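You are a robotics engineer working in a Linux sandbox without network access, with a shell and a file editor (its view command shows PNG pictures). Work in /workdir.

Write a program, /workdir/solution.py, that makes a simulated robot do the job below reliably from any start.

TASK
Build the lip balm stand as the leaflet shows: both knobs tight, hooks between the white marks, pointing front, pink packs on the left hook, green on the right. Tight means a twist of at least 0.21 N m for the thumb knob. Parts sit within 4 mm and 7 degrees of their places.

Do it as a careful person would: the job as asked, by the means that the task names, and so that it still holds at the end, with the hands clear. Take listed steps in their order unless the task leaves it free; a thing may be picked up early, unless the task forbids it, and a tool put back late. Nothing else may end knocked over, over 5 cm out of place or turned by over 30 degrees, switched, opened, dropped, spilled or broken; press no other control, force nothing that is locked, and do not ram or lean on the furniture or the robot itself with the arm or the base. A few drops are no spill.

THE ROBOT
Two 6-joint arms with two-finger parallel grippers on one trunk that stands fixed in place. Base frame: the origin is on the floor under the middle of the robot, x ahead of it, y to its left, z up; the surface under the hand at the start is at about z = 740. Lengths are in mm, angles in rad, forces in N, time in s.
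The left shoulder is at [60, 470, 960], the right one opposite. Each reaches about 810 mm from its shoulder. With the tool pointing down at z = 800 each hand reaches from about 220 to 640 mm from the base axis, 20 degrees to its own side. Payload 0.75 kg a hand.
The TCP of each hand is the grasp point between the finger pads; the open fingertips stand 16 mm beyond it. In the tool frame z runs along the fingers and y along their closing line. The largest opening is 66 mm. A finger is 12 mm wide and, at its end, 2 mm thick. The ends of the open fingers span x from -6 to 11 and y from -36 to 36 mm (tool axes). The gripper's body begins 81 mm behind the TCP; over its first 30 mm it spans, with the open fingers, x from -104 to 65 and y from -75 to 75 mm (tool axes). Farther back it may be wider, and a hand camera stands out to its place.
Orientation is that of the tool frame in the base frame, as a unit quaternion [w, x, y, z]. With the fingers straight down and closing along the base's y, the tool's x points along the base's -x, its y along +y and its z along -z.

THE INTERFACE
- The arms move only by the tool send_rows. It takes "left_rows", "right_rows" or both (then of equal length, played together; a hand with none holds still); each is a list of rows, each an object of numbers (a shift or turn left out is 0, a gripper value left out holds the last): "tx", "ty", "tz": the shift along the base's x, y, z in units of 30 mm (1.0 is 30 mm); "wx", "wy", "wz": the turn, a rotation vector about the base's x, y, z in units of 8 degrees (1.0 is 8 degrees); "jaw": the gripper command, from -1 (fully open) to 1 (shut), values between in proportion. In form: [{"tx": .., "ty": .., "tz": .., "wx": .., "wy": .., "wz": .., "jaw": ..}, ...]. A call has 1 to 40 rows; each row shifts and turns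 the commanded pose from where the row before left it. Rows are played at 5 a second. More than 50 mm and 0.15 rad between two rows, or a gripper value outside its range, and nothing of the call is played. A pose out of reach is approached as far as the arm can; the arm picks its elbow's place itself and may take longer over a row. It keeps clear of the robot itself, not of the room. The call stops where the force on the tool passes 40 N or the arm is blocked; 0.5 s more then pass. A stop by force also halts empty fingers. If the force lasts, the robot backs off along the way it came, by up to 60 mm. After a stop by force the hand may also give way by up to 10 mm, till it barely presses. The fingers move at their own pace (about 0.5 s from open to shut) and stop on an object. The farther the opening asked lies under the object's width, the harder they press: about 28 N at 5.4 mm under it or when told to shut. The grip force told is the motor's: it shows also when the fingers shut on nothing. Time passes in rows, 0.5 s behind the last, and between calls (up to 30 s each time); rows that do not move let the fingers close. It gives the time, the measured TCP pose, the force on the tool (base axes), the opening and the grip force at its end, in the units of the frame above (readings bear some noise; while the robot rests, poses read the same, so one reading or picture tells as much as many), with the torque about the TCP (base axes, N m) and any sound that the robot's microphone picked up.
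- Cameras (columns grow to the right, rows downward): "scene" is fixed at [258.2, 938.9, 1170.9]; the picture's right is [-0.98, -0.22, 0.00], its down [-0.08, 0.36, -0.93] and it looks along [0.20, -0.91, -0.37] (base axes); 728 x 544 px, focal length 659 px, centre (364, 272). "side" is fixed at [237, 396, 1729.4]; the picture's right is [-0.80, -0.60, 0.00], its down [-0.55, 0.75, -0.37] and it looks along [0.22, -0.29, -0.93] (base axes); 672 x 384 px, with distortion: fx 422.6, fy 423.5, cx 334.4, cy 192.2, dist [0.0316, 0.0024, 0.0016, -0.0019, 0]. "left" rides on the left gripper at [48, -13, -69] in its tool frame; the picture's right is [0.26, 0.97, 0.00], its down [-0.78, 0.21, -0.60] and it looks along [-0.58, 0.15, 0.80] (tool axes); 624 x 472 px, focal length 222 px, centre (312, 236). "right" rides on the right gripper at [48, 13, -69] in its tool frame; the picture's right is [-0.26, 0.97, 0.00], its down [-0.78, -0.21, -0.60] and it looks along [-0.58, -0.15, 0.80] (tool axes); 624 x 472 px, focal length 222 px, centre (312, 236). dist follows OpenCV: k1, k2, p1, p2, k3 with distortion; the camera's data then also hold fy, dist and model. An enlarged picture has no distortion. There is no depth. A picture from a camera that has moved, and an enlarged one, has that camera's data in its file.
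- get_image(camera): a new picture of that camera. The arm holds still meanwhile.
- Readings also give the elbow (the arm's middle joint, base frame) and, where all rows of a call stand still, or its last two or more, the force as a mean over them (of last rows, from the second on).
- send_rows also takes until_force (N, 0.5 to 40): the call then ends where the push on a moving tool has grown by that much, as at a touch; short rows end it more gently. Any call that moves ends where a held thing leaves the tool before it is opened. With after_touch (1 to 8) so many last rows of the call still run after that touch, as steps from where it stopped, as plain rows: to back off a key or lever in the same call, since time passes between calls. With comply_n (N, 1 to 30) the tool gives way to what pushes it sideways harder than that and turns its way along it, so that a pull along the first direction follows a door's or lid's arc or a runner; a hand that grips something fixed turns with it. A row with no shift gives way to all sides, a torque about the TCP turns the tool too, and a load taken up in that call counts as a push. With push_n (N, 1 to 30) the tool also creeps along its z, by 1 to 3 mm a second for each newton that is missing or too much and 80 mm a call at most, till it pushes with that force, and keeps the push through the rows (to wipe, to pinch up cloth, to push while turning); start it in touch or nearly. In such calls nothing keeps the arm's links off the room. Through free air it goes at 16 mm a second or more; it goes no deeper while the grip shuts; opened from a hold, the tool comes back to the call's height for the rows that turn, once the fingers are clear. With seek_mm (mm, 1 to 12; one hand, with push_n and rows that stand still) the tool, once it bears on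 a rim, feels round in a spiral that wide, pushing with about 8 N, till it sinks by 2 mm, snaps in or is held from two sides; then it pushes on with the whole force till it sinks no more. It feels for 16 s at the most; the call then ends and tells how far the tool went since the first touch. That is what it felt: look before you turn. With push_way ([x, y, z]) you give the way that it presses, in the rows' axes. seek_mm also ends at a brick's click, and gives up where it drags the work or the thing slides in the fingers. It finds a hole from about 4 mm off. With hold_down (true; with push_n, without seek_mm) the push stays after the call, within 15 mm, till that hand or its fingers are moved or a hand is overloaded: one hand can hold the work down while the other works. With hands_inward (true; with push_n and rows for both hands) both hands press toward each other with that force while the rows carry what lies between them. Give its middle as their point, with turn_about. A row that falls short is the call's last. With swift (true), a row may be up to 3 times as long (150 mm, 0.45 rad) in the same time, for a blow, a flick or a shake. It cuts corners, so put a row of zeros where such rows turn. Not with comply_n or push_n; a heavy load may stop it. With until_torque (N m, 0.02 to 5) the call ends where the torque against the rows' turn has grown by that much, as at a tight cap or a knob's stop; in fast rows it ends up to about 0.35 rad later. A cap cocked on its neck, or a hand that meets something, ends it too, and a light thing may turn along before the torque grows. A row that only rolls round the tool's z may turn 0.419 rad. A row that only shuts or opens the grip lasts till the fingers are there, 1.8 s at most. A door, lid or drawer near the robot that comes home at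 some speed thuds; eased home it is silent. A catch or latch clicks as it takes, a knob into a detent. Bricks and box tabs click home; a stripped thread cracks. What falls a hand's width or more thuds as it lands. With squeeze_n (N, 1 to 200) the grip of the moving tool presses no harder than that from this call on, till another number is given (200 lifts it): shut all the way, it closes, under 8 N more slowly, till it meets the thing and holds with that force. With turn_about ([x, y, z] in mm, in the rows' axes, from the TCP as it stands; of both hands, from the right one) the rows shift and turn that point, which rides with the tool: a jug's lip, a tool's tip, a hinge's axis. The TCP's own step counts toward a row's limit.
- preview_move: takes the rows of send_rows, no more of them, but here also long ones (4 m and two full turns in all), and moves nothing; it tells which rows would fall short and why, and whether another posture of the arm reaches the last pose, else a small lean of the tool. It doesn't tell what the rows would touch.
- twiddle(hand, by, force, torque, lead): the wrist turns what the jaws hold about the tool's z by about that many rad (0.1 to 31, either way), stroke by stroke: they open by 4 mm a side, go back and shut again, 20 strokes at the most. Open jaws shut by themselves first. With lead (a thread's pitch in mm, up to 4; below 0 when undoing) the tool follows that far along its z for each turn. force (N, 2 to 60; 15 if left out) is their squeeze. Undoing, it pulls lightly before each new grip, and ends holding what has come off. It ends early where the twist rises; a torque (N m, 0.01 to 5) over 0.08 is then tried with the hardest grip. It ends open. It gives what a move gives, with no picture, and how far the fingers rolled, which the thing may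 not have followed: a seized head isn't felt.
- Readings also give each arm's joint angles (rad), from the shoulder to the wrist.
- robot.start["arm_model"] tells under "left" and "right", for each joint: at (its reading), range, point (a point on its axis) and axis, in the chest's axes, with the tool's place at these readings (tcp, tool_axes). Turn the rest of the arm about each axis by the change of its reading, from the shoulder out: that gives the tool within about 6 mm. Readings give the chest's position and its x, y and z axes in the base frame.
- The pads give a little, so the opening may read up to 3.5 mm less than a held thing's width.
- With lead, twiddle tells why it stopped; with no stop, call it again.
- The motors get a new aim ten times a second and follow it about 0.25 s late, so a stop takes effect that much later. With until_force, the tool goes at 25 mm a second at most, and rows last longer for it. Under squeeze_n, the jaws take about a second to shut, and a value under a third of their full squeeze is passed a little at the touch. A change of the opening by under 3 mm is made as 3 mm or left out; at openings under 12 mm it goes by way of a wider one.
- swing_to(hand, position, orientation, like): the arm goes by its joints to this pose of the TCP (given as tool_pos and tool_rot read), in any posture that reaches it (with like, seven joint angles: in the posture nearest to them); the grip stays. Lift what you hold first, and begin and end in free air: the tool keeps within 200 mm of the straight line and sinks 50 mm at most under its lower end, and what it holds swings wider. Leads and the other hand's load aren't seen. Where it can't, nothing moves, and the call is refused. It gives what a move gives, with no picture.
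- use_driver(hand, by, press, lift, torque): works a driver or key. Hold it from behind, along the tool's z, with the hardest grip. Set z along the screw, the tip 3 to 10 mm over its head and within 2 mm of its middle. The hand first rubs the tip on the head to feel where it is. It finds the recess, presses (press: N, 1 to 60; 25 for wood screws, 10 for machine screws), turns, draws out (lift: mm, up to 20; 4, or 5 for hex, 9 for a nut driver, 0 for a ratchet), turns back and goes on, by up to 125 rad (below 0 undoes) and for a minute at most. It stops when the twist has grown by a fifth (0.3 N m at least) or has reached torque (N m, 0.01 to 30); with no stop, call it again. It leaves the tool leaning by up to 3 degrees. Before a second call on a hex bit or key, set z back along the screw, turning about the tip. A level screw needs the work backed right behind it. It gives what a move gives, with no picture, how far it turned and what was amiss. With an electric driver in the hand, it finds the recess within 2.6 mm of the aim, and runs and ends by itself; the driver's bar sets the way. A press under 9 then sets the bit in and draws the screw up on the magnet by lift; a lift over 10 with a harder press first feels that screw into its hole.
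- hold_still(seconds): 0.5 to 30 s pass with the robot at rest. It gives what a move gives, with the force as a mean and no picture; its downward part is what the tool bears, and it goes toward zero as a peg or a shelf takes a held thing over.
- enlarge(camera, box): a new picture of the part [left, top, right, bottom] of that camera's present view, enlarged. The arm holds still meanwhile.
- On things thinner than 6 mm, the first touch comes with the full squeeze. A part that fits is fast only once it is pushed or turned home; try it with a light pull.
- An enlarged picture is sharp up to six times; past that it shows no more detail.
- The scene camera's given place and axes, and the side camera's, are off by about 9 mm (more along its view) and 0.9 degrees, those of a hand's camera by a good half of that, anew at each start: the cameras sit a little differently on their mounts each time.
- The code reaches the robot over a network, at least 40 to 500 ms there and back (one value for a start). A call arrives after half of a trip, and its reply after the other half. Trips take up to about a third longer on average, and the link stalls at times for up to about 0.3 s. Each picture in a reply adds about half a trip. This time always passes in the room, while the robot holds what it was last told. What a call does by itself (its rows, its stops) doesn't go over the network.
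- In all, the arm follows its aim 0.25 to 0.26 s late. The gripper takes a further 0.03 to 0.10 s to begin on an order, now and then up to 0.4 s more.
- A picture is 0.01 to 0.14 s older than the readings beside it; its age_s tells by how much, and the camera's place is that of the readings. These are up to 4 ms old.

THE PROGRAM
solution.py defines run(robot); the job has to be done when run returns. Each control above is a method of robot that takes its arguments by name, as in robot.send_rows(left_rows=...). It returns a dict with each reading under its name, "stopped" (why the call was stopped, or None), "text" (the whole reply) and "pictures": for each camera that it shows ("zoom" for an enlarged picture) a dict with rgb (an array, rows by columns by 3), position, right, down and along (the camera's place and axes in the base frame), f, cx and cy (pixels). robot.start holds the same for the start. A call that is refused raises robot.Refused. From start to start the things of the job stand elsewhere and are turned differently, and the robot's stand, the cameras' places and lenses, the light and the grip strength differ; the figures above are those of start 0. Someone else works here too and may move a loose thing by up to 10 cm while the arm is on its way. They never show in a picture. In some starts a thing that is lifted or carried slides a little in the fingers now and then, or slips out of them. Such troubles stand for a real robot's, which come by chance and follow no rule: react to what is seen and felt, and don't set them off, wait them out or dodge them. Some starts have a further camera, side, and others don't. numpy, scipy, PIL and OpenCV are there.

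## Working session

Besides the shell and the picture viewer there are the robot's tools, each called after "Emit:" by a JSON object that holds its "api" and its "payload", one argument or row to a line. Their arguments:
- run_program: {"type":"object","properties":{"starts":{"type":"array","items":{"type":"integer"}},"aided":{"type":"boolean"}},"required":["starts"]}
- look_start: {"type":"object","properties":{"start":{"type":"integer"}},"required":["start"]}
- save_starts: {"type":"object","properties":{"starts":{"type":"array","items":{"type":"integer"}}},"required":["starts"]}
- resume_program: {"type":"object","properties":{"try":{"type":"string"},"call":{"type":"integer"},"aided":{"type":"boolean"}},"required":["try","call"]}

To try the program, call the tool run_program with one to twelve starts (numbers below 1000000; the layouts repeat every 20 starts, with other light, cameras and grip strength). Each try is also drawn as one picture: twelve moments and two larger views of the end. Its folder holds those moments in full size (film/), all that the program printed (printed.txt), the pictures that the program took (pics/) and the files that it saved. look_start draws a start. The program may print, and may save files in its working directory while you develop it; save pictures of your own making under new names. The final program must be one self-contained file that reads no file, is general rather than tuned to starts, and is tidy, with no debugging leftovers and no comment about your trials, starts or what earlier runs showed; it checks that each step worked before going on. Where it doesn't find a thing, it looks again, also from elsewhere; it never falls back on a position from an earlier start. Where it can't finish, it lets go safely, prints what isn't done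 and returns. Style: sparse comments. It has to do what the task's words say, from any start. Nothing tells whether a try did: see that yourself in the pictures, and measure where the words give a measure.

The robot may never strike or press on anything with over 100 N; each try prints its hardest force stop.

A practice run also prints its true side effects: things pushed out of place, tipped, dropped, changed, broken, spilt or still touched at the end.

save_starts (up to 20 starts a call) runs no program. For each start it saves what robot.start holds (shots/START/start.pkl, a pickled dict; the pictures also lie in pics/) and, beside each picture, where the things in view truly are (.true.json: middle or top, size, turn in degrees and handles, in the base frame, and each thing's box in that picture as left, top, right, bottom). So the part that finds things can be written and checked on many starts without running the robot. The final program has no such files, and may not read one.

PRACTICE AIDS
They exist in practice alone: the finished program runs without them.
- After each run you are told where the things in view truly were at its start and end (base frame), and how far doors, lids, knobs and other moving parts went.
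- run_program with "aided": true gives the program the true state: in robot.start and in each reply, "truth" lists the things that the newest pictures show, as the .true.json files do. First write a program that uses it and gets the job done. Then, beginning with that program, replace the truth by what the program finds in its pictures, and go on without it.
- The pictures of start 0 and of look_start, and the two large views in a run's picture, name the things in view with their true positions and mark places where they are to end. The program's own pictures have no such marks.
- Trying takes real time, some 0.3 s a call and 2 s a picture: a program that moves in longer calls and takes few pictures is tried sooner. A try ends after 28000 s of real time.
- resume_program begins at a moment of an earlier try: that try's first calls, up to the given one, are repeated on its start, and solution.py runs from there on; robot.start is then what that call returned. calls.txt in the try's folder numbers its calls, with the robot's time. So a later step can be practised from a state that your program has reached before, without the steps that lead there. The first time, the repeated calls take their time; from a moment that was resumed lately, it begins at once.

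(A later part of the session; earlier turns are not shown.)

```bash
cd /workdir; cat src/f_world.py src/g_plan.py
```

```text
from e_arm import *

# ---------------------------------------------------------------- the world and looking at it

BACK, LIFT = shift(0, 0, -45), shift(0, 0, 45)
LYING = np.array([1, 1, 0.05, 0.0004, 0.0004, 0.015])
IN_HAND = np.array([1.5, 0.5, 2.5, 0.025, 0.05, 0.025])
SLIP = np.array([2.5, 0.2, 2.5, 0.008, 0.08, 0.008])
TRUNK, LOADED = (shift(0, 0, TABLE), np.array([170, 800, 90])), np.array([75, 150, 120])
UNSEEN = [(shift(0, 0, TABLE), np.array([900, 900, 145])), (shift(800, 0, TABLE), np.array([190, 900, 330])),
          (shift(500, 850, TABLE), np.array([300, 230, 230]))]


def outline(*bodies):
    return np.concatenate([apply(body.pose, body.shape.corners) for body in bodies])


def around(point, size):
    return point + size * CUBE


def tolerance(across, up, tilt, turn):
    return [across, across, up, tilt * DEG, tilt * DEG, turn * DEG]


class World:
    """The arms, the things that have been located and those that are lost."""

    def __init__(self, robot):
        self.robot, self.belief, self.things = robot, Belief(), []
        self.arms = [Arm(self, hand) for hand in HANDS]
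        self.scene = Camera(self.belief, robot.start, "scene")
        self.fingers = [Body(self.belief, kind) for kind in ("fingera", "fingerb")]
        self.lost = [Body(self.belief, kind) for kind in NAMES for _ in range(1 + (kind in ("knob", "post", "hook", *PACKS)))]
        self.stocked, self.random = False, np.random.default_rng(0)

    def call(self, name, **arguments):
        try:
            reply = getattr(self.robot, name)(**arguments)
        except self.robot.Refused as refusal:
            for arm in self.arms:
                arm.resume()
            raise Trouble(str(refusal))
        if "left_joint angles" in reply:
            for arm in self.arms:
                arm.read(reply)
        return reply

    def other(self, arm):
        return self.arms[arm is self.arms[0]]

    def nearest(self, point):
        """The empty hand that is best placed to look at this point."""
        return min(self.arms, key=lambda arm: norm(arm.chain.shoulder - point) + 1e4 * bool(arm.load))

    def all(self, *kinds):
        return [body for body in self.things if body.kind in kinds]

    def members(self, body):
        """The body and all that it carries."""
        return [body] + [member for thing in self.things if thing.parent is body for member in self.members(thing)]

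    def admit(self, body):
        self.lost.remove(body)
        self.things.append(body)

    def forget(self, body):
        """The foot and the block only ever slide, and take along what they carry."""
        for member in [body] if body.kind in ("foot", "block") else self.members(body):
            self.things.remove(member)
            self.lost.append(member)

    # ---- keeping clear

    def room(self):
        """What is to be kept clear of besides the parts: the leaning leaflets, the things beyond the rack and the shirts."""
        if len(self.all(*LARGE)) < 3:
            return [TRUNK, *UNSEEN]
        rack = self.all("rack")[0].pose[:3, 3]
        leaflets = shift(rack[0] + 172, rack[1], TABLE) @ spin(30 * DEG * Y) @ shift(100, 0, 150)
        return [TRUNK, (leaflets, np.array([100, 560, 170])), (shift(rack + 280 * Y), np.array([300, 220, 220])),
                (shift(450, -680, TABLE), np.array([300, 250, 80]))] + [(self.all("block")[0].pose, LOADED)] * (not self.stocked)

    def blocks(self, skip=(), room=True):
        out = self.room() if room else []
        for body in self.things:
            if body not in skip and body.parent not in self.arms:
                M = body.pose
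                out += [(M @ pose, half) for pose, half in body.shape.blocks]
        return out

    def load_balls(self, arm):
        return moved_balls(arm.load.seat, arm.load.shape.balls) if arm.load else np.zeros((0, 4))

    def clearance(self, arm, width, skip=(), alone=False, load=True):
        """A function that tells how much room the arm has in postures Q."""
        blocks, other = self.blocks(skip), self.other(arm)
        hand = np.r_[arm.hand_balls(width), self.load_balls(arm)[:None if load else 0]]
        far = hand[(hand[:, 2] > -140) & ((np.arange(len(hand)) % 3 == 0) | (hand[:, 3] > 9))]
        others = np.r_[moved_balls(other.pose, other.hand_balls(other.width)), other.limb_balls(other.q)]
        if other.load and other.load not in skip:
            others = np.r_[others, moved_balls(other.pose, self.load_balls(other))]

        def room(Q):
            M, limb = arm.pose_at(Q), arm.limb_balls(Q)
            balls = np.concatenate([moved_balls(M, hand), limb[:, :-2]], 1)
            least = np.minimum(block_gap(balls, blocks), ball_gap(moved_balls(M, far), limb[:, 1:]) + 30)
            return least if alone else np.minimum(least, ball_gap(balls, others) - 4)
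        return room

    def travel(self, arm, goal, width=None):
        """Takes the arm to a posture by a free way; the other arm makes room if it has to."""
        for attempt in range(4):
            room = self.clearance(arm, max(arm.width, width or 0))
            alone = self.clearance(arm, max(arm.width, width or 0), alone=True)(goal[None])[0]
            way = room(goal[None])[0] >= min(alone, 12) - 1 or attempt
            way = route(arm, arm.q, goal, room, 28 if attempt < 2 else 14) if way else None
            if way is None:
                self.park(self.other(arm))
                continue
            if arm.load:
                arm.load.loosen(SLIP)
            if not arm.drive(arm.paced(way, room), width):
                raise Trouble("the %s arm was stopped on its way" % arm.hand)
            arm.learn()
            return
        raise Trouble("no free way for the %s arm" % arm.hand)

    def make_room(self, arm, path):
        """Sends the other arm away if it stands near this path."""
        other = self.other(arm)
        if ball_gap(arm.balls(path, arm.width), other.balls(other.q, other.width)).min() < 10:
            self.park(other)

    def park(self, arm):
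        """Takes an empty hand up and aside."""
        rest = arm.solve(facing(-Z, Y, [270, -arm.side * 350, 1090]))
        if arm.load or np.abs(arm.q - rest).max() < 0.15:
            return
        for margin in (28, 8, 8):
            room = self.clearance(arm, arm.width)
            way = route(arm, arm.q, rest, room, margin)
            if way is not None and arm.drive(arm.paced(way, room)):
                return
            self.shy(arm)
        raise Trouble("the %s arm can't withdraw" % arm.hand)

    def shy(self, arm):
        """Makes the short move that gains the most room."""
        ends = np.clip(arm.q + self.random.normal(0, 0.1, (200, 6)), arm.chain.low, arm.chain.high)
        ways = np.linspace(arm.q, ends, 9, axis=1)[:, 1:]
        room = self.clearance(arm, arm.width)(ways.reshape(-1, 6)).reshape(len(ways), -1)
        arm.drive(ways[np.argmax(np.minimum(room, 25).sum(1) + 20 * room.min(1))])

    def retreat(self, arm):
        """Draws the open hand back along its fingers, as far as the arm reaches."""
        path = np.r_[[arm.q], arm.solve(np.array(between(arm.pose, arm.pose @ BACK, 7)))]
        reached = max([k for k in range(2, len(path) + 1) if arm.chain.follows(path[:k])], default=1)
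        if reached > 1:
            self.make_room(arm, path[1:reached])
            arm.drive(path[1:reached])
        if reached < 5:
            self.shy(arm)

    # ---- looking

    def cover(self, body, x):
        out = [solid for arm in self.arms for solid in arm.solids(x)]
        for thing in self.things:
            if thing is not body:
                out += carried(thing.shape.solids, thing.state(x)[0] if thing.parent else nudge(thing.local, x[thing.part]))
        return out

    def snap(self, camera, points, margin=15.0):
        box, lens = camera.lens.framing(points, margin)
        if lens.f > 1.1 * camera.lens.f:
            return Picture(self.call("enlarge", camera=camera.name, box=[int(v) for v in box])["pictures"]["zoom"], camera)
        return Picture(self.call("get_image", camera=camera.name)["pictures"][camera.name], camera)

    def fit(self, picture, body):
        """Matches the body in the picture: True if it is there, False if not, None if the picture can't tell."""
        match, held = Match(self.belief, [(picture, body)], self.cover).run(), body.parent in self.arms
        if match.count < 14:
            return None
        for times, enough in ((2.5, 0.8 if held else 0.6), (6, 0.5)):
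            if match.quality < enough:
                kept = self.belief.P.copy()
                body.loosen(np.minimum(times * (SLIP if held else body.sigmas), np.repeat([15, 0.25], 3)))
                wide = Match(self.belief, [(picture, body)], self.cover).run()
                if wide.quality > max(0.5, match.quality + 0.08) and wide.count >= max(14, 0.6 * match.count):
                    match = wide
                else:
                    self.belief.P = kept
        if match.quality < 0.38:
            return False
        match.accept()
        return True

    def look(self, camera, bodies, points):
        picture = self.snap(camera, points)
        return {body: self.fit(picture, body) for body in bodies}

    def gauge_fingers(self, arm):
        """Finds where the hand's camera sits from the fingers that it sees."""
        for width in (36, 64):
            arm.grip(width)
            picture = self.snap(arm.camera, apply(arm.pose, [[0, -width / 2, 10], [0, width / 2, 10], [0, 0, -15]]), 22)
            for finger, side in zip(self.fingers, (-1, 1)):
                finger.place(arm, shift(0, side * arm.width / 2, 0), [0.2, 0.4, 0.2, 0.001, 0.001, 0.001])
            match = Match(self.belief, [(picture, finger) for finger in self.fingers], lambda body, x: []).run()
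            if match.quality > 0.5:
                match.accept()

    def doubt(self, a, b, point, tolerances):
        """The derivative by the state of how a lies against b at point, in units of the tolerances."""
        (A, Ja), (B, Jb) = a.state(self.belief.x), b.state(self.belief.x)
        J = (lever(point - A[:3, 3]) @ Ja - lever(point - B[:3, 3]) @ Jb) / np.array(tolerances)[:, None]
        return J

    def promise(self, lens, bodies, J):
        """The doubt that a picture through this lens would leave."""
        match = Match(self.belief, [(lens, body) for body in bodies], self.cover)
        information = np.eye(len(match.z))
        for m in match.sample(match.z):
            if len(m.edge) >= 14:
                information += (m.across.T * (0.6 * m.credit / m.sigma ** 2)) @ m.across
        gain = J @ match.basis
        return np.trace(J @ self.belief.P @ J.T - gain @ (np.eye(len(match.z)) - np.linalg.inv(information)) @ gain.T)

    def viewpoints(self, arm, points, tried, count=14, steep=(0.05, 1.2)):
        """Free postures from which the arm's camera sees most of these points."""
        n, centre = 1500, points.mean(0)
        azimuth, rise = self.random.uniform(0, 2 * np.pi, n), self.random.uniform(*steep, n)
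        ways = np.c_[np.cos(azimuth) * np.cos(rise), np.sin(azimuth) * np.cos(rise), np.sin(rise)]
        near = max(170, 1.5 * norm(points - centre).max())
        distance = self.random.uniform(near, near + 230, n)
        eyes = centre + ways * distance[:, None]
        down = unit(np.cross(ways, self.random.normal(size=(n, 3))))
        C = np.tile(np.eye(4), (n, 1, 1))
        C[:, :3] = np.stack([np.cross(down, -ways), down, -ways, eyes], -1)
        Q = arm.solve(C @ spin(-0.4 * X) @ inverse(arm.camera.seat))
        fresh = np.min([1 - ways @ unit(eye - centre) for eye in tried] + [np.ones(n)], 0) > 0.04
        order = np.flatnonzero((arm.chain.slack(Q) > 0.12) & fresh)[:160]
        other = self.other(arm)
        if len(order):
            order = order[self.clearance(arm, arm.width)(Q[order]) > 25]
        if len(order):
            swept = other.balls(np.array([other.q, *other.ahead]), other.width)[:, ::2].reshape(-1, 4)
            order = order[ball_gap(arm.balls(Q[order], arm.width)[:, ::2], swept) > 25]
        solids = other.solids(self.belief.x) + [s for b in self.all("rack") for s in carried(b.shape.solids, b.pose)]
        cost = [hidden(points, eyes[k], solids).mean() + distance[k] / 900 + np.abs(Q[k] - arm.q).max() / 12 for k in order]
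        chosen = []
        for k in order[np.argsort(cost)]:
            if len(chosen) < count and all(ways[k] @ ways[j] < 0.96 for j in chosen):
                chosen.append(k)
        return Q[chosen]

    def best_view(self, arm, bodies, points, J, tried, **options):
        now, scores = arm.q, []
        candidates = self.viewpoints(arm, points, tried, **options)
        for arm.q in candidates:
            left = self.promise(arm.camera.lens.framing(points, 15)[1], bodies, J)
            scores.append(np.log(left) + 0.08 * np.abs(arm.q - now).max())
        arm.q = now
        return candidates[np.argmin(scores)] if scores else None

    def survey(self, a, b, points, tolerances, watcher, moves=3, also=()):
        """Looks, and moves the watcher to look again, till it is known how a lies against b."""
        bodies = [body for body in (*also, b, a) if body not in self.arms]
        cameras, tried, votes = [self.scene] + [arm.camera for arm in self.arms], [], {body: [] for body in bodies}

        def there(body):
            return 2 * votes[body].count(True) > max(0, votes[body].count(False) - 1)

        for move in range(moves + 1):
            J = self.doubt(a, b, points.mean(0), tolerances)
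            while cameras:
                now = np.trace(J @ self.belief.P @ J.T)
                left = [self.promise(camera.lens.framing(points, 15)[1], bodies, J) for camera in cameras]
                if there(a) and (now < 1 or min(left) > 0.93 * now):
                    break
                camera = cameras.pop(int(np.argmin(left)))
                for body, seen in self.look(camera, bodies, points).items():
                    votes[body].append(seen)
                tried.append(camera.pose[:3, 3])
            known = there(a) and np.trace(J @ self.belief.P @ J.T) < 1
            if move == moves or not watcher or known or votes[a].count(False) >= 4:
                break
            goal = self.best_view(watcher, bodies, points, J, tried)
            if goal is None:
                break
            self.travel(watcher, goal)
            cameras = [watcher.camera]
        if b in votes and not there(b) and votes[b].count(False) >= 2:
            raise Missing(b)
        if not there(a):
            raise Missing(a)
from collections import namedtuple
from f_world import *

# ---------------------------------------------------------------- choosing grasps

FOOT_RIM, FOOT_GYRATION = oblong(118, 77) + 8 * Z, 95.0
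HANDY, ALOFT = frame(rotation(-90 * DEG * Z), [450, 140, TABLE]), shift(0, 0, 1e3)
KNOB_GRIP, STROKE_STEP, LEAD, BLISTER = 12.5 * Z, 0.135, 1.25 / (2 * np.pi), 24

< truncated lines 307-401 >
...      grips.cost[np.abs((grips.entry - grip.entry) * [1, 1, 1, 0.01]).max((1, 2)) < 0.3] += 1.5

    def price(self, arm, tools, widths, skip, spare=6.0, least=0.8):
        """What it costs the arm to go along each row of tool poses; infinite where it has less than the least room."""
        Q = arm.solve(tools)
        slack = arm.chain.slack(Q).min(1) + 0.085 * (least < 0)
        smooth = np.abs(np.diff(Q, axis=1)).max((1, 2)) < 0.9
        cost, blocks = np.full(len(tools), np.inf), self.world.blocks(skip)
        body = self.world.clearance(arm, None, skip, alone=True, load=False)
        for width in set(widths):
            k = np.flatnonzero((slack > 0.05) & smooth & (widths == width))
            if len(k):
                fingers = block_gap(moved_balls(tools[k], arm.finger_balls(width + spare)), blocks).min(1)
                k, fingers = k[fingers > least], fingers[fingers > least]
            if len(k):
                room = body(Q[k].reshape(-1, 6)).reshape(len(k), -1).min(1)
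                cost[k] = np.where(room > least, 8 / (np.abs(room) + 3) + 1.5 / (np.abs(fingers) + 0.5) + 0.12 / slack[k], np.inf)
        return cost

    def allows(self, arm, tool, width, part):
        """Whether a pose that sight has corrected is still about possible."""
        return np.isfinite(self.price(arm, np.array([[tool, tool]]), np.array([width]), self.world.members(part), 0, -4)[0])

    def taking(self, arm, part, grips):
        at = part.pose @ grips.entry
        return self.price(arm, np.stack([at @ BACK, at @ shift(0, 0, -20), at, LIFT @ at], 1), grips.span, [part])

    def putting(self, arm, part, ways, grips):
        """For each grip the price of the best of the ways, and that way's number."""
        costs = []
        for way in ways:
            tools = np.array(way) @ grips.pose[:, None]
            costs.append(self.price(arm, np.concatenate([tools, tools[:, -1:] @ BACK], 1), grips.width, [part]))
        return np.min(costs, 0) + grips.loose, np.argmin(costs, 0)

    def meeting(self, giver, taker, part, given, taken):
        """Where the part can pass from one hand to the other with these grips: a price and the part's pose."""
        world, n = self.world, 1500
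        H = np.tile(np.eye(4), (n, 1, 1))
        H[:, :3, :3] = Rotation.from_quat(world.random.normal(size=(n, 4))).as_matrix()
        H[:, :3, 3] = world.random.uniform([270, -230, 880], [480, 230, 1130], (n, 3)) - H[:, :3, :3] @ part.shape.middle
        Q = [arm.solve(np.stack([H @ grip.pose @ BACK, H @ grip.pose], 1)) for arm, grip in ((giver, given), (taker, taken))]
        slack = np.minimum(giver.chain.slack(Q[0]), taker.chain.slack(Q[1])).min(1)
        slack[np.abs(np.diff(np.concatenate(Q, 2), axis=1)).max((1, 2)) > 0.6] = 0
        k = np.argsort(-slack)[:50]
        k = k[slack[k] > 0.12]
        if not len(k):
            return np.inf, None
        a, b = Q[0][k, 1], Q[1][k, 1]
        rooms = [world.clearance(arm, 30, [part], alone=True, load=False)(q) for arm, q in ((giver, a), (taker, b))]
        rooms += [block_gap(moved_balls(H[k], part.shape.balls), world.blocks([part])),
                  ball_gap(giver.limb_balls(a), taker.limb_balls(b)),
                  ball_gap(moved_balls(H[k], part.shape.balls), np.concatenate([giver.limb_balls(a), taker.limb_balls(b)], 1))]
        room = np.min(rooms, 0)
        cost = np.where(room > 20, 20 / np.maximum(room, 1) + 0.15 / slack[k], np.inf)
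        return cost.min(), H[k[cost.argmin()]]

    def passing(self, giver, part, given, first, second):
        """The cheapest change of hands, from the grips given at the prices first to any grip at the prices second."""
        taker, grips, pairs, plans = self.world.other(giver), self.grips[part.kind], [], []
        second = np.where(grips.span == grips.width, second, np.inf)
        options = [[k for k in np.argsort(cost)[:150] if np.isfinite(cost[k])] for cost in (first, second)]
        if not all(options):
            return None
        theirs = np.array([np.concatenate([moved_balls(grips.pose[j] @ shift(0, 0, back), taker.hand_balls(grips.width[j] + 14))
                                           for back in (0, -25)]) for j in options[1]])
        for i in options[0]:
            room = ball_gap(theirs, moved_balls(given.pose[i], giver.hand_balls(given.width[i] + 10)))
            opposed = grips.pose[options[1], :3, 2] @ given.pose[i, :3, 2]
            pairs += [(first[i] + second[j] + 25 / r + max(0, o), i, j) for j, r, o in zip(options[1], room, opposed) if r > 6]
        for cost, i, j in sorted(pairs)[:40]:
            if len(plans) < 4:
                extra, pose = self.meeting(giver, taker, part, pick(given, i), pick(grips, j))
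                plans += [Plan(cost + extra + 2.5, giver, pick(given, i), pose, pick(grips, j))] * bool(np.isfinite(extra))
        return min(plans, key=lambda plan: plan.cost, default=None)

    def held(self, part):
        pose, width = inverse(part.seat), max(part.parent.width, 0)
        return stacked([Grip(pose, width, pose, width, 0.0, part.parent.hold.loose)])

    def plan(self, part, ways):
        """How to get the part into a hand that can take it along one of the ways; None if there is no way."""
        world, grips, plans = self.world, self.grips[part.kind], []
        puts = {arm: self.putting(arm, part, ways, grips)[0] + grips.cost for arm in world.arms}
        if part.parent in world.arms:
            given = self.held(part)
            plans.append(Plan(self.putting(part.parent, part, ways, given)[0][0], part.parent, pick(given, 0)))
            takes = {part.parent: np.zeros(1)}
        else:
            given, takes = grips, {arm: self.taking(arm, part, grips) for arm in world.arms}
            for arm in world.arms:
                k = np.argmin(takes[arm] + puts[arm])
                plans.append(Plan((takes[arm] + puts[arm])[k], arm, pick(grips, k)))
        for arm in takes:
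            first, second = takes[arm] + given.cost * 0.7, puts[world.other(arm)]
            if first.min() + second.min() + 3.5 < min(plan.cost for plan in plans):
                plans += filter(None, [self.passing(arm, part, given, first, second)])
        for arm in takes:
            # The other hand can hold the part while this one changes its grip.
            if np.isfinite(puts[arm]).any() and not np.isfinite([plan.cost for plan in plans]).any():
                second = grips.cost + 8 + world.random.uniform(0, 2, len(grips.cost))
                plans += filter(None, [self.passing(arm, part, given, takes[arm] + given.cost * 0.7, second)])
        best = min(plans, key=lambda plan: plan.cost)
        return best if np.isfinite(best.cost) else None

    def shifting(self, part, goal):
        """The hand and the grip for sliding a mounted part to a pose near by; None if there is none."""
        grips = self.grips[part.kind]
        here, there = part.pose @ grips.pose, goal @ grips.pose
        tools = np.stack([here @ BACK, here @ shift(0, 0, -20), here, there, there @ BACK], 1)
        costs = np.array([self.price(arm, tools, grips.width, [part]) for arm in self.world.arms]) + grips.cost + grips.loose
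        hand, k = np.unravel_index(costs.argmin(), costs.shape)
        return Plan(costs[hand, k], self.world.arms[hand], pick(grips, k)) if np.isfinite(costs[hand, k]) else None

    def reaches(self, place, foot):
        """Whether some hand can serve the place with the foot where it is."""
        grips = self.grips[place.kind]
        ways = place.ways(foot.pose)
        if place.kind == "knob" and self.stroke(place.part, foot.pose @ place.nominal)[0] is None:
            return False
        return any((self.putting(arm, None, ways, grips)[0] < 5).sum() >= 3 for arm in self.world.arms)

    def drag(self, foot):
        """The pull at a socket or post that brings the foot nearest to facing the robot: hand, fork and the foot's poses."""
        world, stand, options = self.world, self.world.members(foot), []
        rim = np.linspace(FOOT_RIM, np.roll(FOOT_RIM, -1, 0), 16).reshape(-1, 3) @ np.eye(3, 4)
        blocks = [(ALOFT @ pose, half) for pose, half in world.blocks(stand)]

        def room(M):
            return block_gap(moved_balls(ALOFT @ M, rim), blocks)

        def awkwardness(M):
            d = gap(M, HANDY)
            return np.hypot(norm(d[:2]) / 100, d[5] / 0.8)

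        least, now = min(15, room(foot.pose) - 1), awkwardness(foot.pose)
        for side, way in itertools.product((-1, 1), unit(circle(1, 16))):
            pin, poses = np.array([side * SOCKET_X, STAND_Y, 32]), [foot.pose]
            pin[2] += 30 * any(post.seat[0, 3] * side > 0 for post in stand if post.kind == "post")
            turn = np.cross(pin, way) * Z / FOOT_GYRATION ** 2
            step = nudge(np.eye(4), np.r_[way, turn] * 10 / norm(way + np.cross(turn, pin)))
            while len(poses) < 11 and room(poses[-1] @ step) > least:
                poses.append(poses[-1] @ step)
                if len(poses) in (5, 7, 9, 11) and awkwardness(poses[-1]) < now - 0.1:
                    options.append((awkwardness(poses[-1]), pin, way, np.array(poses)))
        for _, pin, way, poses in sorted(options, key=lambda option: option[0]):
            forks = stacked(grips([pin], way, -Z, range(-80, 81, 10), 30 if pin[2] > 48 else 40, lambda p, a: 0))
            along = np.concatenate([poses[::2] @ forks.pose[:, None], (poses[-1] @ forks.pose @ BACK)[:, None]], 1)
            costs = [self.price(arm, np.stack([along[:, 0] @ BACK, along[:, 0]], 1), forks.width, [], 12)
                     + self.price(arm, along, forks.width, stand, 25) for arm in world.arms]
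            hand, k = np.unravel_index(np.argmin(costs), np.shape(costs))
            if costs[hand][k] < 3.5:
                return world.arms[hand], pick(forks, k), poses
        return None

    def berth(self, part):
        """A pose just over a free spot of the table, lying if possible, where the hand can let go of the part."""
        world, poses, costs = self.world, [], []
        level = frame(part.pose[:3, :3]) @ shift(-part.shape.middle)
        level = shift(0, 0, -apply(level, part.shape.corners)[:, 2].min()) @ level
        x, rests = world.all("rack")[0].pose[0, 3], [rest @ spin(k * np.pi / 2 * Z * (part.kind == "post")) for rest in RESTS[part.kind] for k in range(4)]
        for rest in (rests + [level] * 4) * (600 // (len(rests) + 4)):
            at = world.random.uniform([x - 130, -420, TABLE + 1], [x + 100, 300, TABLE + 1])
            poses.append(shift(at) @ spin(world.random.uniform(0, 2 * np.pi) * Z) @ rest)
            costs.append(10.0 * (rest is level))
        poses, arm = np.array(poses), part.parent
        room = block_gap(moved_balls(ALOFT @ poses, part.shape.balls), [(ALOFT @ M, half) for M, half in world.blocks([part])])
        tools = poses @ inverse(part.seat)
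        costs += self.price(arm, np.stack([LIFT @ tools, tools, tools @ BACK], 1), np.full(len(poses), arm.width), [part])
        costs += np.where(room > 8, 60 / np.maximum(room, 1), np.inf)
        return poses[costs.argmin()] if np.isfinite(costs.min()) else None

    def stroke(self, knob, pose):
        """The hand and its poses, in the frame of the knob at pose, for the best clockwise stroke."""
        best = 0, None, None
        for arm, pitch in ((a, p) for p in sorted(range(-70, 71, 10), key=abs) for a in self.world.arms):
            grip = facing(rotation(X * pitch * DEG) @ -Z, X, KNOB_GRIP) @ shift(-PAD * [0.4, 0, 1])
            grips = np.array([spin(-Z * STROKE_STEP * k) @ grip for k in range(100)])
            tools, run = pose @ grips, 0
            ways = np.stack([tools @ shift(0, 0, -25), tools], 1)
            free = self.price(arm, ways, np.full(100, 31), [knob], 12) < 3.2
            smooth = np.r_[False, np.abs(np.diff(arm.solve(tools), axis=0)).max(1) < 0.33]
            for k in range(100):
                run = free[k] * (run * smooth[k] + 1)
                score = run / (1 + abs(pitch) / 40)
                if run >= 5 and score > best[0]:
                    best = score, arm, grips[k + 1 - run:k + 1]
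            if best[0] > 35:
                break
        return best[1:]


# ---------------------------------------------------------------- where the parts go

Fit = namedtuple("Fit", "pivot sigmas stray limits")
Fit.__doc__ = "How a part sits: about which of its points, how exactly as a rule and after a mishap, and how far off it may be."
HUNG = Fit(HOLE, [1.5, 2, 0.7, 0.05, 0.03, 0.06], [0, 8, 0, 0.03, 0.03, 0.1], [3.5, 2.8, 3, 10 * DEG, 6 * DEG, 5.5 * DEG])
FITS = dict(post=Fit(20 * Z, [0.3, 0.3, 1, 0.012, 0.012, 0.02], [0, 0, 5, 0, 0, 0], [3, 3, 3.5, 0.07, 0.07, 0.2]),
            bar=Fit(0 * Z, [2, 2, 1, 0.01, 0.01, 0.012], [0, 0, 6, 0, 0.05, 0], [8, 8, 3.5, 0.1, 0.04, 0.1]),
            knob=Fit(0 * Z, [0.3, 0.3, 1.5, 0.01, 0.01, 0.001], [0, 0, 3, 0, 0, 0], None),
            hook=Fit(0 * Z, [1.5, 0.2, 1.5, 0.03, 0.01, 0.01], [6, 0, 1, 0, 0, 0], [2.6, 3, 3, 0.1, 0.1, 0.1]),
            pink=HUNG, green=HUNG)


class Place:
    """A part's seat in the frame of the place that carries it, and the way in; turns counts its like-looking turns."""

    def __init__(self, name, kind, on, seat, way, turns=1):
        self.name, self.kind, self.on, self.seat, self.way, self.turns = name, kind, on, seat, np.array(way), turns
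        self.under, self.fit = on.nominal if on else np.eye(4), FITS.get(kind)
        self.nominal, self.part, self.done, self.corrections = self.under @ seat, None, False, 0

    def turn(self, k):
        return spin(Z * 2 * np.pi * k / self.turns)

    def ways(self, foot):
        return [foot @ self.under @ self.way @ self.turn(k) for k in range(self.turns)]


def leaflet_steps():
    """The foot's place, and the places of each step. The foot's front is -y, its left -x."""
    def lowered(name, kind, on, point, heights, turns):
        return Place(name, kind, on, shift(point), [shift(point + h * Z) for h in heights], turns)

    def hung(row, colour, hook, depth):
        way = [shift(rod_point(y) - HOLE) for y in (25 - ROD_TIP[1], -ROD_TIP[1], -ROD_KNEE[1], depth)]
        return Place("%s %s pack" % (row, colour), colour, hook, shift(0, 0, -3.9) @ way[-1], way)

    sides = (("left", -1), ("right", 1))
    foot = Place("foot", "foot", None, np.eye(4), [])
    posts = [lowered(name + " post", "post", foot, [s * SOCKET_X, STAND_Y, FLOOR_Z], (73, 48, 0), 4) for name, s in sides]
    bar = lowered("cross bar", "bar", foot, [0, STAND_Y, SHOULDER_Z], (67, 42, 0), 2)
    knobs = [lowered(name + " knob", "knob", post, [0, 0, BAR_Z - FLOOR_Z], (47, 22, 8), 5) for (name, _), post in zip(sides, posts)]
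    hooks = [lowered(name + " hook", "hook", bar, [s * HOOK_X, 0, 20], (48, 23, 0), 1) for name, s in sides]
    rows = [[hung(row, colour, hook, depth) for colour, hook in zip(PACKS, hooks)] for row, depth in (("rear", 28), ("front", 58))]
    return foot, [posts, [bar], knobs, hooks] + rows
```

```bash
cd /workdir; sed -n 284,320p src/d_vision.py; sed -n 1,14p src/e_arm.py; sed -n 8,105p src/g_plan.py
```

```text
                pick = likely.argmax(1)
                likely, place, strength = likely[rows, pick], places[rows, pick], strengths[rows, pick]
                w = credit * likely / (likely + 0.12) * np.minimum(1, 0.25 + strength) / (sigma ** 2 + 0.09 * width ** 2)
                information = (across.T * w) @ across + np.eye(len(z))
                step = np.linalg.solve(information, across.T @ (w * place) - z)
            z, radius = z + step, max(1.0, radius / 3)
        miss = place - across @ step
        hits = np.exp(-0.5 * miss ** 2 / (1.7 * sigma ** 2 + 0.25)) * np.minimum(1, 2.5 * strength)
        cuts = np.cumsum([len(m.edge) for m in marks])[:-1]
        for m, *found in zip(marks, *(np.split(v, cuts) for v in (hits, miss, w))):
            m.hits, m.miss, m.trust = found
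            m.pixel = m.pixel + m.flow @ step
        pieces = np.concatenate([m.piece + 100 * k for k, m in enumerate(marks)])
        shares = np.bincount(pieces, votes) + 1e-9
        quality = np.exp(np.average(np.log(np.bincount(pieces, votes * hits) / shares + 0.08), weights=shares)) - 0.08
        return dict(z=z, spread=np.linalg.inv(information), quality=quality, marks=marks, count=len(hits))

    def run(self, keep=4, reach=3.2):
        marks = self.sample(self.z)
        self.count = expected = sum(len(m.edge) for m in marks)
        if expected < 8 or not len(self.z):
            return self
        starts, radius = self.search(marks, keep, reach)
        tries = [t for t in (self.settle(z, radius, 2 if radius < 5 else 3) for z in starts) if t]
        if tries:
            scores = np.array([t["quality"] * min(1, t["count"] / expected / 0.7) ** 0.5 - 0.003 * t["z"] @ t["z"] for t in tries])
            best, odds = tries[scores.argmax()], np.exp((scores - scores.max()) / 0.025)
            vars(self).update(self.settle(best["z"], 1.5, 1) or best)
            rivals = np.array([t["z"] - best["z"] for t in tries])
            self.spread = self.spread + (rivals.T * odds) @ rivals / odds.sum()
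        return self

    def accept(self):
        sizes, ways = np.linalg.eigh(self.spread)
        basis = self.basis @ ways
        self.belief.x += self.basis @ self.z
        self.belief.P += (basis * (np.minimum(sizes, 1.5) - 1)) @ basis.T
import heapq
from d_vision import *

# ---------------------------------------------------------------- the arms

# Balls (x, y, z, radius) that fill a finger, with y from its tip's inner edge, and the rest of the hand.
FINGER_BALLS = np.array([[x, (16 - z) * 0.094 + r, z, r] for z, r, xs in [
    (15, 1.1, (-0.5, 3.6, 7.8)), (11, 1.8, (-1.3, 3.3, 7.9)), (5.5, 2.8, (-2.2, 3, 8)), (-2, 4.1, (-3.5, 2.3, 8.2)),
    (-12, 5.9, (-5, 1.6, 8.4)), (-24, 8, (-7, 8.6)), (-38, 11, (-9, 14)), (-52, 12.5, (-13, 2, 17)), (-68, 13, (-9, 10))]
    for x in xs])
HAND_BALLS = np.array(
    [[x, y, -90, 14] for x in (-10, 10) for y in np.linspace(-63, 63, 7)]
    + [[x, y, z, 6] for x in (-17, 17) for y in (-71, 71) for z in (-83, -97)]
    + [[x, y, -97, 12] for x in (-22, 23) for y in (-30, 0, 30)]
KNOB_GRIP, STROKE_STEP, LEAD, BLISTER = 12.5 * Z, 0.135, 1.25 / (2 * np.pi), 24


def resting(kind, *turns):
    """The poses in which a part, turned by these degrees about y and then x, lies on the plane z = 0."""
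    shape, out = SHAPES[kind], []
    for about_y, about_x in turns:
        M = spin(about_x * DEG * X) @ spin(about_y * DEG * Y) @ shift(-shape.middle)
        out.append(shift(0, 0, -apply(M, shape.corners)[:, 2].min()) @ M)
    return out


RESTS = {kind: resting(kind, *turns) for kind, turns in dict(
    rack=[(0, 0)], foot=[(0, 0)], block=[(0, 0)], post=[(0, 90)], bar=[(0, 0), (0, 90)], knob=[(0, 0), (0, 180), (0, 90)],
    hook=[(90, 6), (-90, 6), (0, 8), (180, 0)], pink=[(0, 90), (0, -90)], green=[(0, 90), (0, -90)]).items()}


Grip = namedtuple("Grip", "pose width entry span cost loose")
Grip.__doc__ = """The tool's pose in a part's frame and the opening, while it holds and as it comes; a price, and a further
one for mounting the part with it."""


def grips(points, closing, approach, pitches, width, cost, loose=0.0):
    out = []
    for point, pitch, flip in itertools.product(points, pitches, (1, -1)):
        pose = facing(rotation(closing * pitch * DEG) @ approach, flip * closing, point) @ shift(-PAD)
        out.append(Grip(pose, width, pose, width, cost(np.array(point), abs(pitch)), loose))
    return out


def post_grips():
    """A post that lies close to something tall is taken askew; it rolls flat against the pads."""
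    out, places = [], np.outer([45, 75, 100, 125, 150, 175], Z)
    for closing, approach in [(X, Y), (X, -Y), (Y, X), (Y, -X)]:
        def price(point, pitch):
            return abs(point[2] - 110) / 60 + pitch / 60
        out += grips(places, closing, approach, range(-60, 61, 15), 16, price)
        for roll in np.array([-24, -14, 14, 24]) * DEG:
            for grip in grips(places[:4] - 12 * abs(roll) * approach, closing, approach, range(-45, 46, 15), 16, price):
                out.append(grip._replace(entry=spin(roll * Z) @ grip.pose, span=round(16 + 12 * abs(roll)), cost=grip.cost + 6 * abs(roll)))
    return out


def all_grips(kind):
    ring = range(-165, 181, 15)
    if kind == "post":
        return post_grips()
    if kind == "bar":
        points = [(x, 0, 10) for x in (-60, -30, 0, 30, 60)]
        return (grips(points, Y, -Z, ring, 6, lambda p, a: abs(p[0]) / 25 + a / 120)
                + grips(points, Z, Y, ring, 20, lambda p, a: abs(p[0]) / 25 + 1.5))
    if kind == "knob":
        round_ = sum((grips([KNOB_GRIP], rotation(Z * a * DEG) @ X, -Z, ring, 30, lambda p, a: a / 40) for a in range(0, 180, 15)), [])
        return [grip._replace(pose=grip.pose @ shift(PAD * X), entry=grip.pose @ shift(PAD * X)) for grip in round_]
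    if kind == "hook":
        out = grips([(0, 0, -1), (-9, 0, -5), (9, 0, -5)], Y, -Z, range(-105, 106, 15), 12, lambda p, a: abs(p[0]) / 15)
        for depth, roll in itertools.product((24, 45, 68), range(-90, 90, 15)):
            out += grips([rod_point(depth)], rotation(Y * roll * DEG) @ X, Y, ring, 4, lambda p, a: 0.6 + depth / 60 + abs(roll) / 90,
                         14 if depth < 30 else np.inf)
        return out
    points = [(s * x, 0, z) for s in (-1, 1) for x, z in ((16, 104), (16, 87), (20, 55), (20, 28))] + [(0, 0, 7), (0, 0, 86)]
    out = grips(points, Y, -Z, ring, 2, lambda p, a: 0.6 * (p[2] < 80))
    for side in (-1, 1):
        out += grips([(0, side * 8, z) for z in (35, 55)], X, -side * Y, range(-45, 46, 15), BLISTER, lambda p, a: 6 + a / 60, 4)
    return out


def stacked(grips):
    return Grip(*(np.array(values) for values in zip(*grips)))


def pick(grips, k):
    return Grip(*(values[k] for values in grips))


def fitting_grips(arm, kind):
    """The grips at which only the pads meet the part."""
    grips = stacked(all_grips(kind))
    blocks, good = [(ALOFT @ pose, half) for pose, half in SHAPES[kind].blocks], np.zeros(len(grips.pose), bool)
    for width in set(grips.width):
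        k = grips.width == width
        good[k] = block_gap(moved_balls(ALOFT @ grips.pose[k], arm.hand_balls(width + 6)), blocks) > 1.4
    return pick(grips, good)


Plan = namedtuple("Plan", "cost arm grip meeting second", defaults=(None, None))


class Planner:
    def __init__(self, world):
        self.world = world
        self.grips = {kind: fitting_grips(world.arms[0], kind) for kind in ("post", "bar", "knob", "hook", *PACKS)}

    def shun(self, kind, grip):
        """Makes a grip that has failed dearer, and those like it."""
        grips = self.grips[kind]
        grips.cost[np.abs((grips.entry - grip.entry) * [1, 1, 1, 0.01]).max((1, 2)) < 0.3] += 1.5
```

```bash
cd /workdir; cat src/i_job.py
```

```text
from h_find import *

# ---------------------------------------------------------------- handling the parts

CREEP = 2.9
MOST_PULL = GIVE * [7, 9, 7, 2, 2, 0.5]


class Hands:
    """The skills. Each raises Trouble if it doesn't come off."""

    def __init__(self, world):
        self.world, self.planner = world, Planner(world)

    def opening(self, arm, part, tool, width):
        """The widest useful opening that the neighbours leave room for."""
        blocks, spares = self.world.blocks([part]), np.array([16, 13, 10, 8, 6])
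        rooms = np.array([block_gap(moved_balls(tool, arm.finger_balls(width + spare)), blocks) for spare in spares])
        return width + spares[np.argmax(rooms >= np.minimum(rooms[-1], spares / 2) - 0.5)]

    def grasp(self, arm, part, grip):
        world = self.world
        giver = part.parent if part.parent in world.arms else None
        world.travel(arm, arm.solve(part.pose @ grip.entry @ BACK), self.opening(arm, part, part.pose @ grip.entry, grip.span))
        for back in (-18, -4):
            near = around(apply(part.pose @ grip.entry, PAD), 18)
            points = near if back > -10 and part.kind in ("post", "bar") else np.r_[near, outline(part)]
            if not part.parent:
                part.loosen(LYING)
            world.survey(part, arm, points, tolerance(1.2, 1.2, 2.5, 2.5), None if giver else world.other(arm), 1)
            if not self.planner.allows(arm, part.pose @ grip.entry, grip.span, part):
                raise Trouble("the %s has shifted" % NAMES[part.kind])
            if not arm.line(part.pose @ grip.entry @ shift(0, 0, back), 6):
                raise Trouble("something is in the way to the " + NAMES[part.kind])
            arm.settle(part.pose @ grip.entry @ shift(0, 0, back))
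        for _ in range(2):
            arm.settle(part.pose @ grip.entry, rounds=2)
            off = gap(np.eye(4), inverse(arm.pose @ shift(PAD)) @ part.pose @ grip.entry @ shift(PAD)) * [1, 0, 1, 0, 1, 0]
            if norm(off[:3]) < 2.8:
                arm.grip(0, squeeze_n=10 if grip.width == BLISTER else 200)
                break
        if not max(0.4 * grip.width, grip.width - 4.5) < arm.width < grip.width + 1.9:
            self.planner.shun(part.kind, grip)
            raise Trouble("the %s wasn't caught" % NAMES[part.kind])
        if part.parent in world.all("block"):
            part.parent.loosen(2 * LYING)
        askew = 1 + (grip.span > grip.width)
        part.place(arm, nudge(shift(PAD), off) @ inverse(grip.pose @ shift(PAD)), askew * IN_HAND, apply(grip.pose, PAD))
        arm.load, arm.hold = part, grip
        if giver:
            self.release(giver)

    def release(self, arm):
        arm.load = None
        arm.grip(arm.width + 11)
        self.world.retreat(arm)

    def check_hold(self, part):
        part.loosen(SLIP / 2)
        self.world.survey(part, part.parent, outline(part), tolerance(1.5, 1.5, 2.5, 2.5), self.world.other(part.parent), 1)

    def find_in_hand(self, part):
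        """Looks for a held part that has slid or swung far in the fingers."""
        world, arm, seat = self.world, part.parent, part.seat
        for swing in np.array([0, 25, -25, 50, -50, 80, -80]) * DEG:
            part.place(arm, spin(swing * Y, PAD) @ seat, 2.5 * SLIP, apply(inverse(seat), PAD))
            try:
                world.survey(part, arm, outline(part), tolerance(1.5, 1.5, 2.5, 2.5), world.other(arm), 1 + (swing == 0))
                return True
            except Missing:
                part.place(arm, seat, SLIP, apply(inverse(seat), PAD))
        return False

    def lay_down(self, part):
        """Puts the held part on the table, where it has to be found anew."""
        arm, pose = part.parent, self.planner.berth(part)
        if pose is not None:
            self.world.travel(arm, arm.solve(LIFT @ pose @ inverse(part.seat)))
            arm.line(pose @ inverse(part.seat), 4, until_force=15)
            part.place(None, part.pose, FALLEN)
            self.release(arm)
            self.world.forget(part)

    def fetch(self, part, ways):
        """Gets the part into a hand and to the start of one of the ways; gives that way's number."""
        world, planner = self.world, self.planner
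        for _ in range(7):
            plan = planner.plan(part, ways)
            if plan is None:
                break
            arm, taker = plan.arm, world.other(plan.arm)
            if arm.load is not part:
                self.grasp(arm, part, plan.grip)
                arm.line(LIFT @ arm.pose, 6)
                self.check_hold(part)
            elif not plan.second:
                way = planner.putting(arm, part, ways, planner.held(part))[1][0]
                world.travel(arm, arm.solve(ways[way][0] @ inverse(part.seat)))
                return way
            else:
                world.travel(arm, arm.solve(plan.meeting @ plan.grip.pose))
                self.check_hold(part)
                if norm(gap(inverse(plan.grip.pose), part.seat)[3:]) < 8 * DEG:
                    self.grasp(taker, part, plan.second)
                    self.check_hold(part)
        if part.parent in world.arms:
            self.lay_down(part)
        raise Trouble("no way to handle the " + NAMES[part.kind])

    def align(self, part, target, seat, point, points, tolerances, also=()):
        """Brings the held part to a pose in the target's frame, checked by sight."""
        world, arm = self.world, part.parent
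        for look in range(3):
            world.survey(part, target, points, tolerances, world.other(arm), 1 if look else 3, also)
            miss = gap(part.pose @ shift(point), target.pose @ seat @ shift(point))
            if norm(miss[:3]) < 2.5 and norm(miss[3:]) < 1.2 * DEG and look:
                return
            tool = target.pose @ seat @ inverse(part.seat)
            if not self.planner.allows(arm, tool, arm.width, part):
                raise Trouble("the %s has shifted in the fingers" % NAMES[part.kind])
            arm.settle(tool, apply(part.seat, point))

    def height(self, part, target, seat):
        return apply(inverse(target.pose @ seat), part.pose[:3, 3])[2]

    def sink(self, part, target, seat, rim, stir):
        """Lowers the held part past a rim that lies this high over its seat, stirring if it catches there."""
        arm = part.parent

        def tool(*offset):
            return target.pose @ seat @ shift(*offset) @ inverse(part.seat)

        arm.line(tool(0, 0, rim - 6), 2)
        for radius in (stir, 1.8 * stir, None):
            if self.height(part, target, seat) < rim - 3.5:
                return arm.line(tool(0, 0, -2), 3)
            if radius:
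                ring = [tool(radius * np.cos(a), radius * np.sin(a), rim - 3) for a in np.linspace(0, 4 * np.pi, 17)]
                arm.drive(arm.solve(np.array(ring + [tool(0, 0, rim - 6)])), force=-4 * Z, point=part.seat[:3, 3])
        return False

    def insert(self, part, target, seat, rim, point, points, tolerances, also=(), stir=1.1):
        """Lowers the held part to its seat and sees that it has got there."""
        world, arm = self.world, part.parent
        for _ in range(6):
            self.align(part, target, shift(0, 0, rim + 5) @ seat, point, points, tolerances, also)
            sunk = self.sink(part, target, seat, rim, stir)
            self.steady()
            part.loosen(SLIP / 2)
            if sunk:
                world.survey(part, target, np.r_[points, outline(part)], tolerance(1.2, 1, 3, 5), world.other(arm), 2, also)
                miss = apply(inverse(target.pose @ seat), part.pose[:3, 3])
                if miss[2] < 3 and norm(miss[:2]) < 6:
                    return
            arm.line(shift(0, 0, max(3, rim + 6 - self.height(part, target, seat))) @ arm.pose, 3)
        raise Trouble("the %s doesn't go into its place" % NAMES[part.kind])

    def leave(self, part, place, rise=0.0):
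        """Lets go of a part that now rests at its place."""
        arm, place.part = part.parent, part
        part.place(place.on.part, shift(0, 0, rise) @ place.seat, place.fit.sigmas, place.fit.pivot)
        self.release(arm)
        self.steady()

    def steady(self):
        """The stand's top has some play and its foot slides, so they may lie elsewhere after a touch."""
        for foot in self.world.all("foot"):
            foot.loosen(LYING / 4)
            for body in self.world.all("post", "bar"):
                if body.parent is foot:
                    body.loosen([0, 0, 0, 0.008, 0.008, 0.005] if body.kind == "post" else [1.5, 1.5, 0.1, 0.008, 0.002, 0.008])

    def set_post(self, post, place, seat):
        world, foot = self.world, place.on.part
        mouth = apply(foot.pose @ seat, 36 * Z)
        world.survey(post, foot, np.r_[outline(post), around(mouth, 20)], tolerance(1.5, 1.5, 0.7, 2), world.other(post.parent))
        self.insert(post, foot, seat, 36, 0 * Z, around(mouth + 8 * Z, 24), tolerance(0.6, 1, 1, 1.5))
        self.leave(post, place)

    def set_bar(self, bar, place, seat):
        world, foot, posts = self.world, place.on.part, self.world.all("post")
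        studs = np.concatenate([around(apply(post.pose, 224 * Z), 25) for post in posts])
        world.survey(bar, foot, np.r_[studs, outline(bar)], tolerance(1, 1.5, 1, 1), world.other(bar.parent), 3, posts)
        self.insert(bar, foot, seat, 33, 0 * Z, studs, tolerance(0.6, 1, 1, 0.4), posts)
        self.leave(bar, place)

    def set_knob(self, knob, place, seat):
        post = place.on.part
        top = around(apply(post.pose, 224 * Z), 28)
        self.insert(knob, post, shift(0, 0, 7.9) @ seat, 6, 0 * Z, top, tolerance(0.5, 1, 2, 1e3), self.world.all("bar"))
        self.leave(knob, place, 7.9)

    def thread_left(self, knob, post, watcher):
        """How far the knob has yet to turn before it meets the bar."""
        world, points = self.world, around(knob.pose[:3, 3] + 5 * Z, 28)
        knob.loosen([0, 0, 0.5, 0, 0, 0])
        self.steady()
        world.survey(knob, post, points, tolerance(1, 0.25, 3, 1e3), watcher, 2, world.all("bar"))
        return (knob.seat[2, 3] - BAR_Z + FLOOR_Z) / LEAD

    def tighten(self, knob, post):
        """Runs the knob down in long strokes, then in short ones till it has stood up to the twist more than once."""
        world = self.world
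        arm, grips = self.planner.stroke(knob, knob.pose)
        if arm is None:
            raise Trouble("no way to turn the knob")
        stride, swift = (3, dict(swift=True)) if grips[0][2, 2] < -0.99 else (1, {})
        arm.ahead = arm.solve(knob.pose @ grips[::3])
        world.travel(arm, arm.solve(knob.pose @ grips[0] @ BACK), 43)
        world.survey(knob, arm, around(knob.pose[:3, 3], 40), tolerance(1, 1, 1e3, 1e3), world.other(arm), 1, [post])
        arm.line(knob.pose @ grips[0], 6)
        left, firm, crept, unseen, stalled = self.thread_left(knob, post, world.other(arm)), 0, 0, 0, 0
        while firm < 3 and crept < 9:
            arm.settle(knob.pose @ grips[0])
            path = arm.solve(knob.pose @ grips)
            world.make_room(arm, path)
            arm.grip(0, squeeze_n=200)
            if not 26 < arm.width < 34:
                raise Trouble("the knob wasn't caught")
            if left > CREEP:
                path = path[:int((left - CREEP + 0.8) / STROKE_STEP) + 1]
                arm.drive(path[::-stride][::-1], force=-3 * Z, **swift)
            else:
                path, twist = path[:7], 0
                for q in np.linspace(path[0], path[-1], 12)[1:]:
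                    if twist < 0.42:
                        arm.drive([q])
                        twist = max(twist, arm.twist)
                firm += 1.5 if twist >= 0.42 else twist > -0.3 * grips[0][2, 2]
            done = np.argmin(np.abs(path - arm.q).max(1))
            arm.drive([arm.q])
            arm.grip(43)
            arm.drive(path[:done + 1:stride][::-1], **swift)
            arm.learn()
            turned = done * STROKE_STEP
            crept, unseen = crept + max(turned, 0.5) * (left <= CREEP), unseen + max(turned, 0.5)
            knob.local, left = shift(0, 0, -LEAD * min(turned, max(left, 0))) @ knob.local, left - turned
            if unseen > 4 or left < 6:
                hoped, left = left, self.thread_left(knob, post, world.other(arm))
                stalled, unseen = (stalled + unseen) * (left > hoped + 0.6 * unseen and left > CREEP), 0
            if stalled > 14:
                raise Trouble("the knob doesn't run down")
        arm.ahead = []
        world.retreat(arm)

    def set_hook(self, hook, place, seat):
        world, bar = self.world, place.on.part
        world.survey(hook, bar, outline(hook, bar), tolerance(1.5, 1.5, 1, 0.6), world.other(hook.parent))
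        saddle = around(apply(bar.pose @ seat, 8 * Z), 30)
        self.insert(hook, bar, shift(0, -0.4, 0) @ seat, 17, -17 * Z, saddle, tolerance(0.5, 1, 1.5, 1), stir=1.5)
        self.slide_hook(hook, place)

    def slide_hook(self, hook, place):
        """Centres the held hook between its marks and lets go."""
        world, bar, arm = self.world, place.on.part, hook.parent
        for _ in range(4):
            hook.loosen(SLIP / 3)
            world.survey(hook, bar, around(hook.pose[:3, 3], 35), tolerance(0.5, 1, 3, 3), world.other(arm), 1)
            miss = gap(place.seat, inverse(bar.pose) @ hook.pose)
            if (np.abs(miss) > [40, 4, 7, 0.25, 0.25, 0.2]).any():
                raise Trouble("the hook doesn't sit on the bar")
            if abs(miss[0]) < 1.2 and miss[2] < 2:
                break
            arm.settle(shift(bar.pose[:3, :3] @ (miss[:3] * [-1, 0, -1] + Z)) @ arm.pose, hook.seat[:3, 3], tolerance=0.7)
            self.steady()
        self.leave(hook, place)

    def set_pack(self, pack, place, seat):
        world, arm, hook = self.world, pack.parent, place.on.part
        way = [shift(0, -7, 0) @ place.way[1], *place.way[1:]]
        world.survey(pack, hook, outline(pack, hook), tolerance(1.5, 1.5, 1.5, 2), world.other(arm), 3, [hook.parent])
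        self.align(pack, hook, way[0], HOLE, around(apply(hook.pose @ way[1], HOLE), 35), tolerance(0.7, 0.7, 2, 2))
        path = arm.solve(hook.pose @ np.array([pose for a, b in zip(way, way[1:]) for pose in between(a, b, 3)]) @ inverse(pack.seat))
        world.make_room(arm, path)
        arm.drive(path)
        self.slide_pack(pack, place, 12)

    def slide_pack(self, pack, place, reach=45):
        """Brings the held pack, which is on the rod, to its depth and lets go."""
        world, arm, hook = self.world, pack.parent, place.on.part
        goal = shift(0, 0, 1.5) @ place.seat
        for look in range(4):
            pack.loosen(SLIP / (3 if look else 1))
            self.steady()
            world.survey(pack, hook, outline(pack, hook), tolerance(0.8, 1, 2, 2), world.other(arm), 1, [hook.parent])
            miss = gap(goal @ shift(HOLE), inverse(hook.pose) @ pack.pose @ shift(HOLE))
            if (np.abs(miss) > [7, reach, 8, 0.3, 0.4, 0.5]).any():
                raise Trouble("the pack isn't on the rod")
            if (np.abs(miss) < [2, 1.2, 2.5, 0.06, 0.08, 0.045]).all():
                break
            arm.settle(hook.pose @ goal @ inverse(pack.seat), apply(pack.seat, HOLE), tolerance=0.8)
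        self.leave(pack, place)

    def drag(self, foot, arm, grip, poses):
        """Draws the foot along by a socket or post that lies loosely between the fingers."""
        world, fork, socket = self.world, grip.pose, apply(grip.pose, PAD)
        world.travel(arm, arm.solve(foot.pose @ fork @ BACK), grip.width + 12)
        world.survey(foot, arm, around(apply(foot.pose, socket), 60), tolerance(2, 2, 3, 3), world.other(arm), 1)
        poses = foot.pose @ inverse(poses[0]) @ poses
        arm.settle(poses[0] @ fork, tolerance=2)
        arm.grip(grip.width)
        path, pull, k = arm.solve(poses @ fork), np.zeros(6), 1
        world.make_room(arm, path)
        # The joints are soft, so the command creeps ahead till the foot comes along.
        for _ in range(4 * len(path)):
            if k < len(path) and arm.drive([path[k] + pull] * 2):
                pull = np.clip(pull + 0.7 * (path[k] - arm.q), -MOST_PULL, MOST_PULL)
                k += norm(apply(arm.pose, PAD) - apply(poses[k], socket)) < 7
            else:
                break
        here = arm.q
        arm.drive([here + share * (arm.chain.solve(arm.aim) - arm.lead(here)) for share in (0.75, 0.5, 0.25, 0, 0)])
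        arm.grip(grip.width + 12)
        reached = poses[np.argmin(norm(apply(poses, socket) - apply(arm.pose_at(here), PAD)))]
        foot.place(None, reached, LYING * [6, 6, 1, 1, 1, 8], socket)
        self.steady()
        world.retreat(arm)
        world.survey(foot, arm, outline(foot), tolerance(2, 2, 2, 1), world.other(arm), 2)
```

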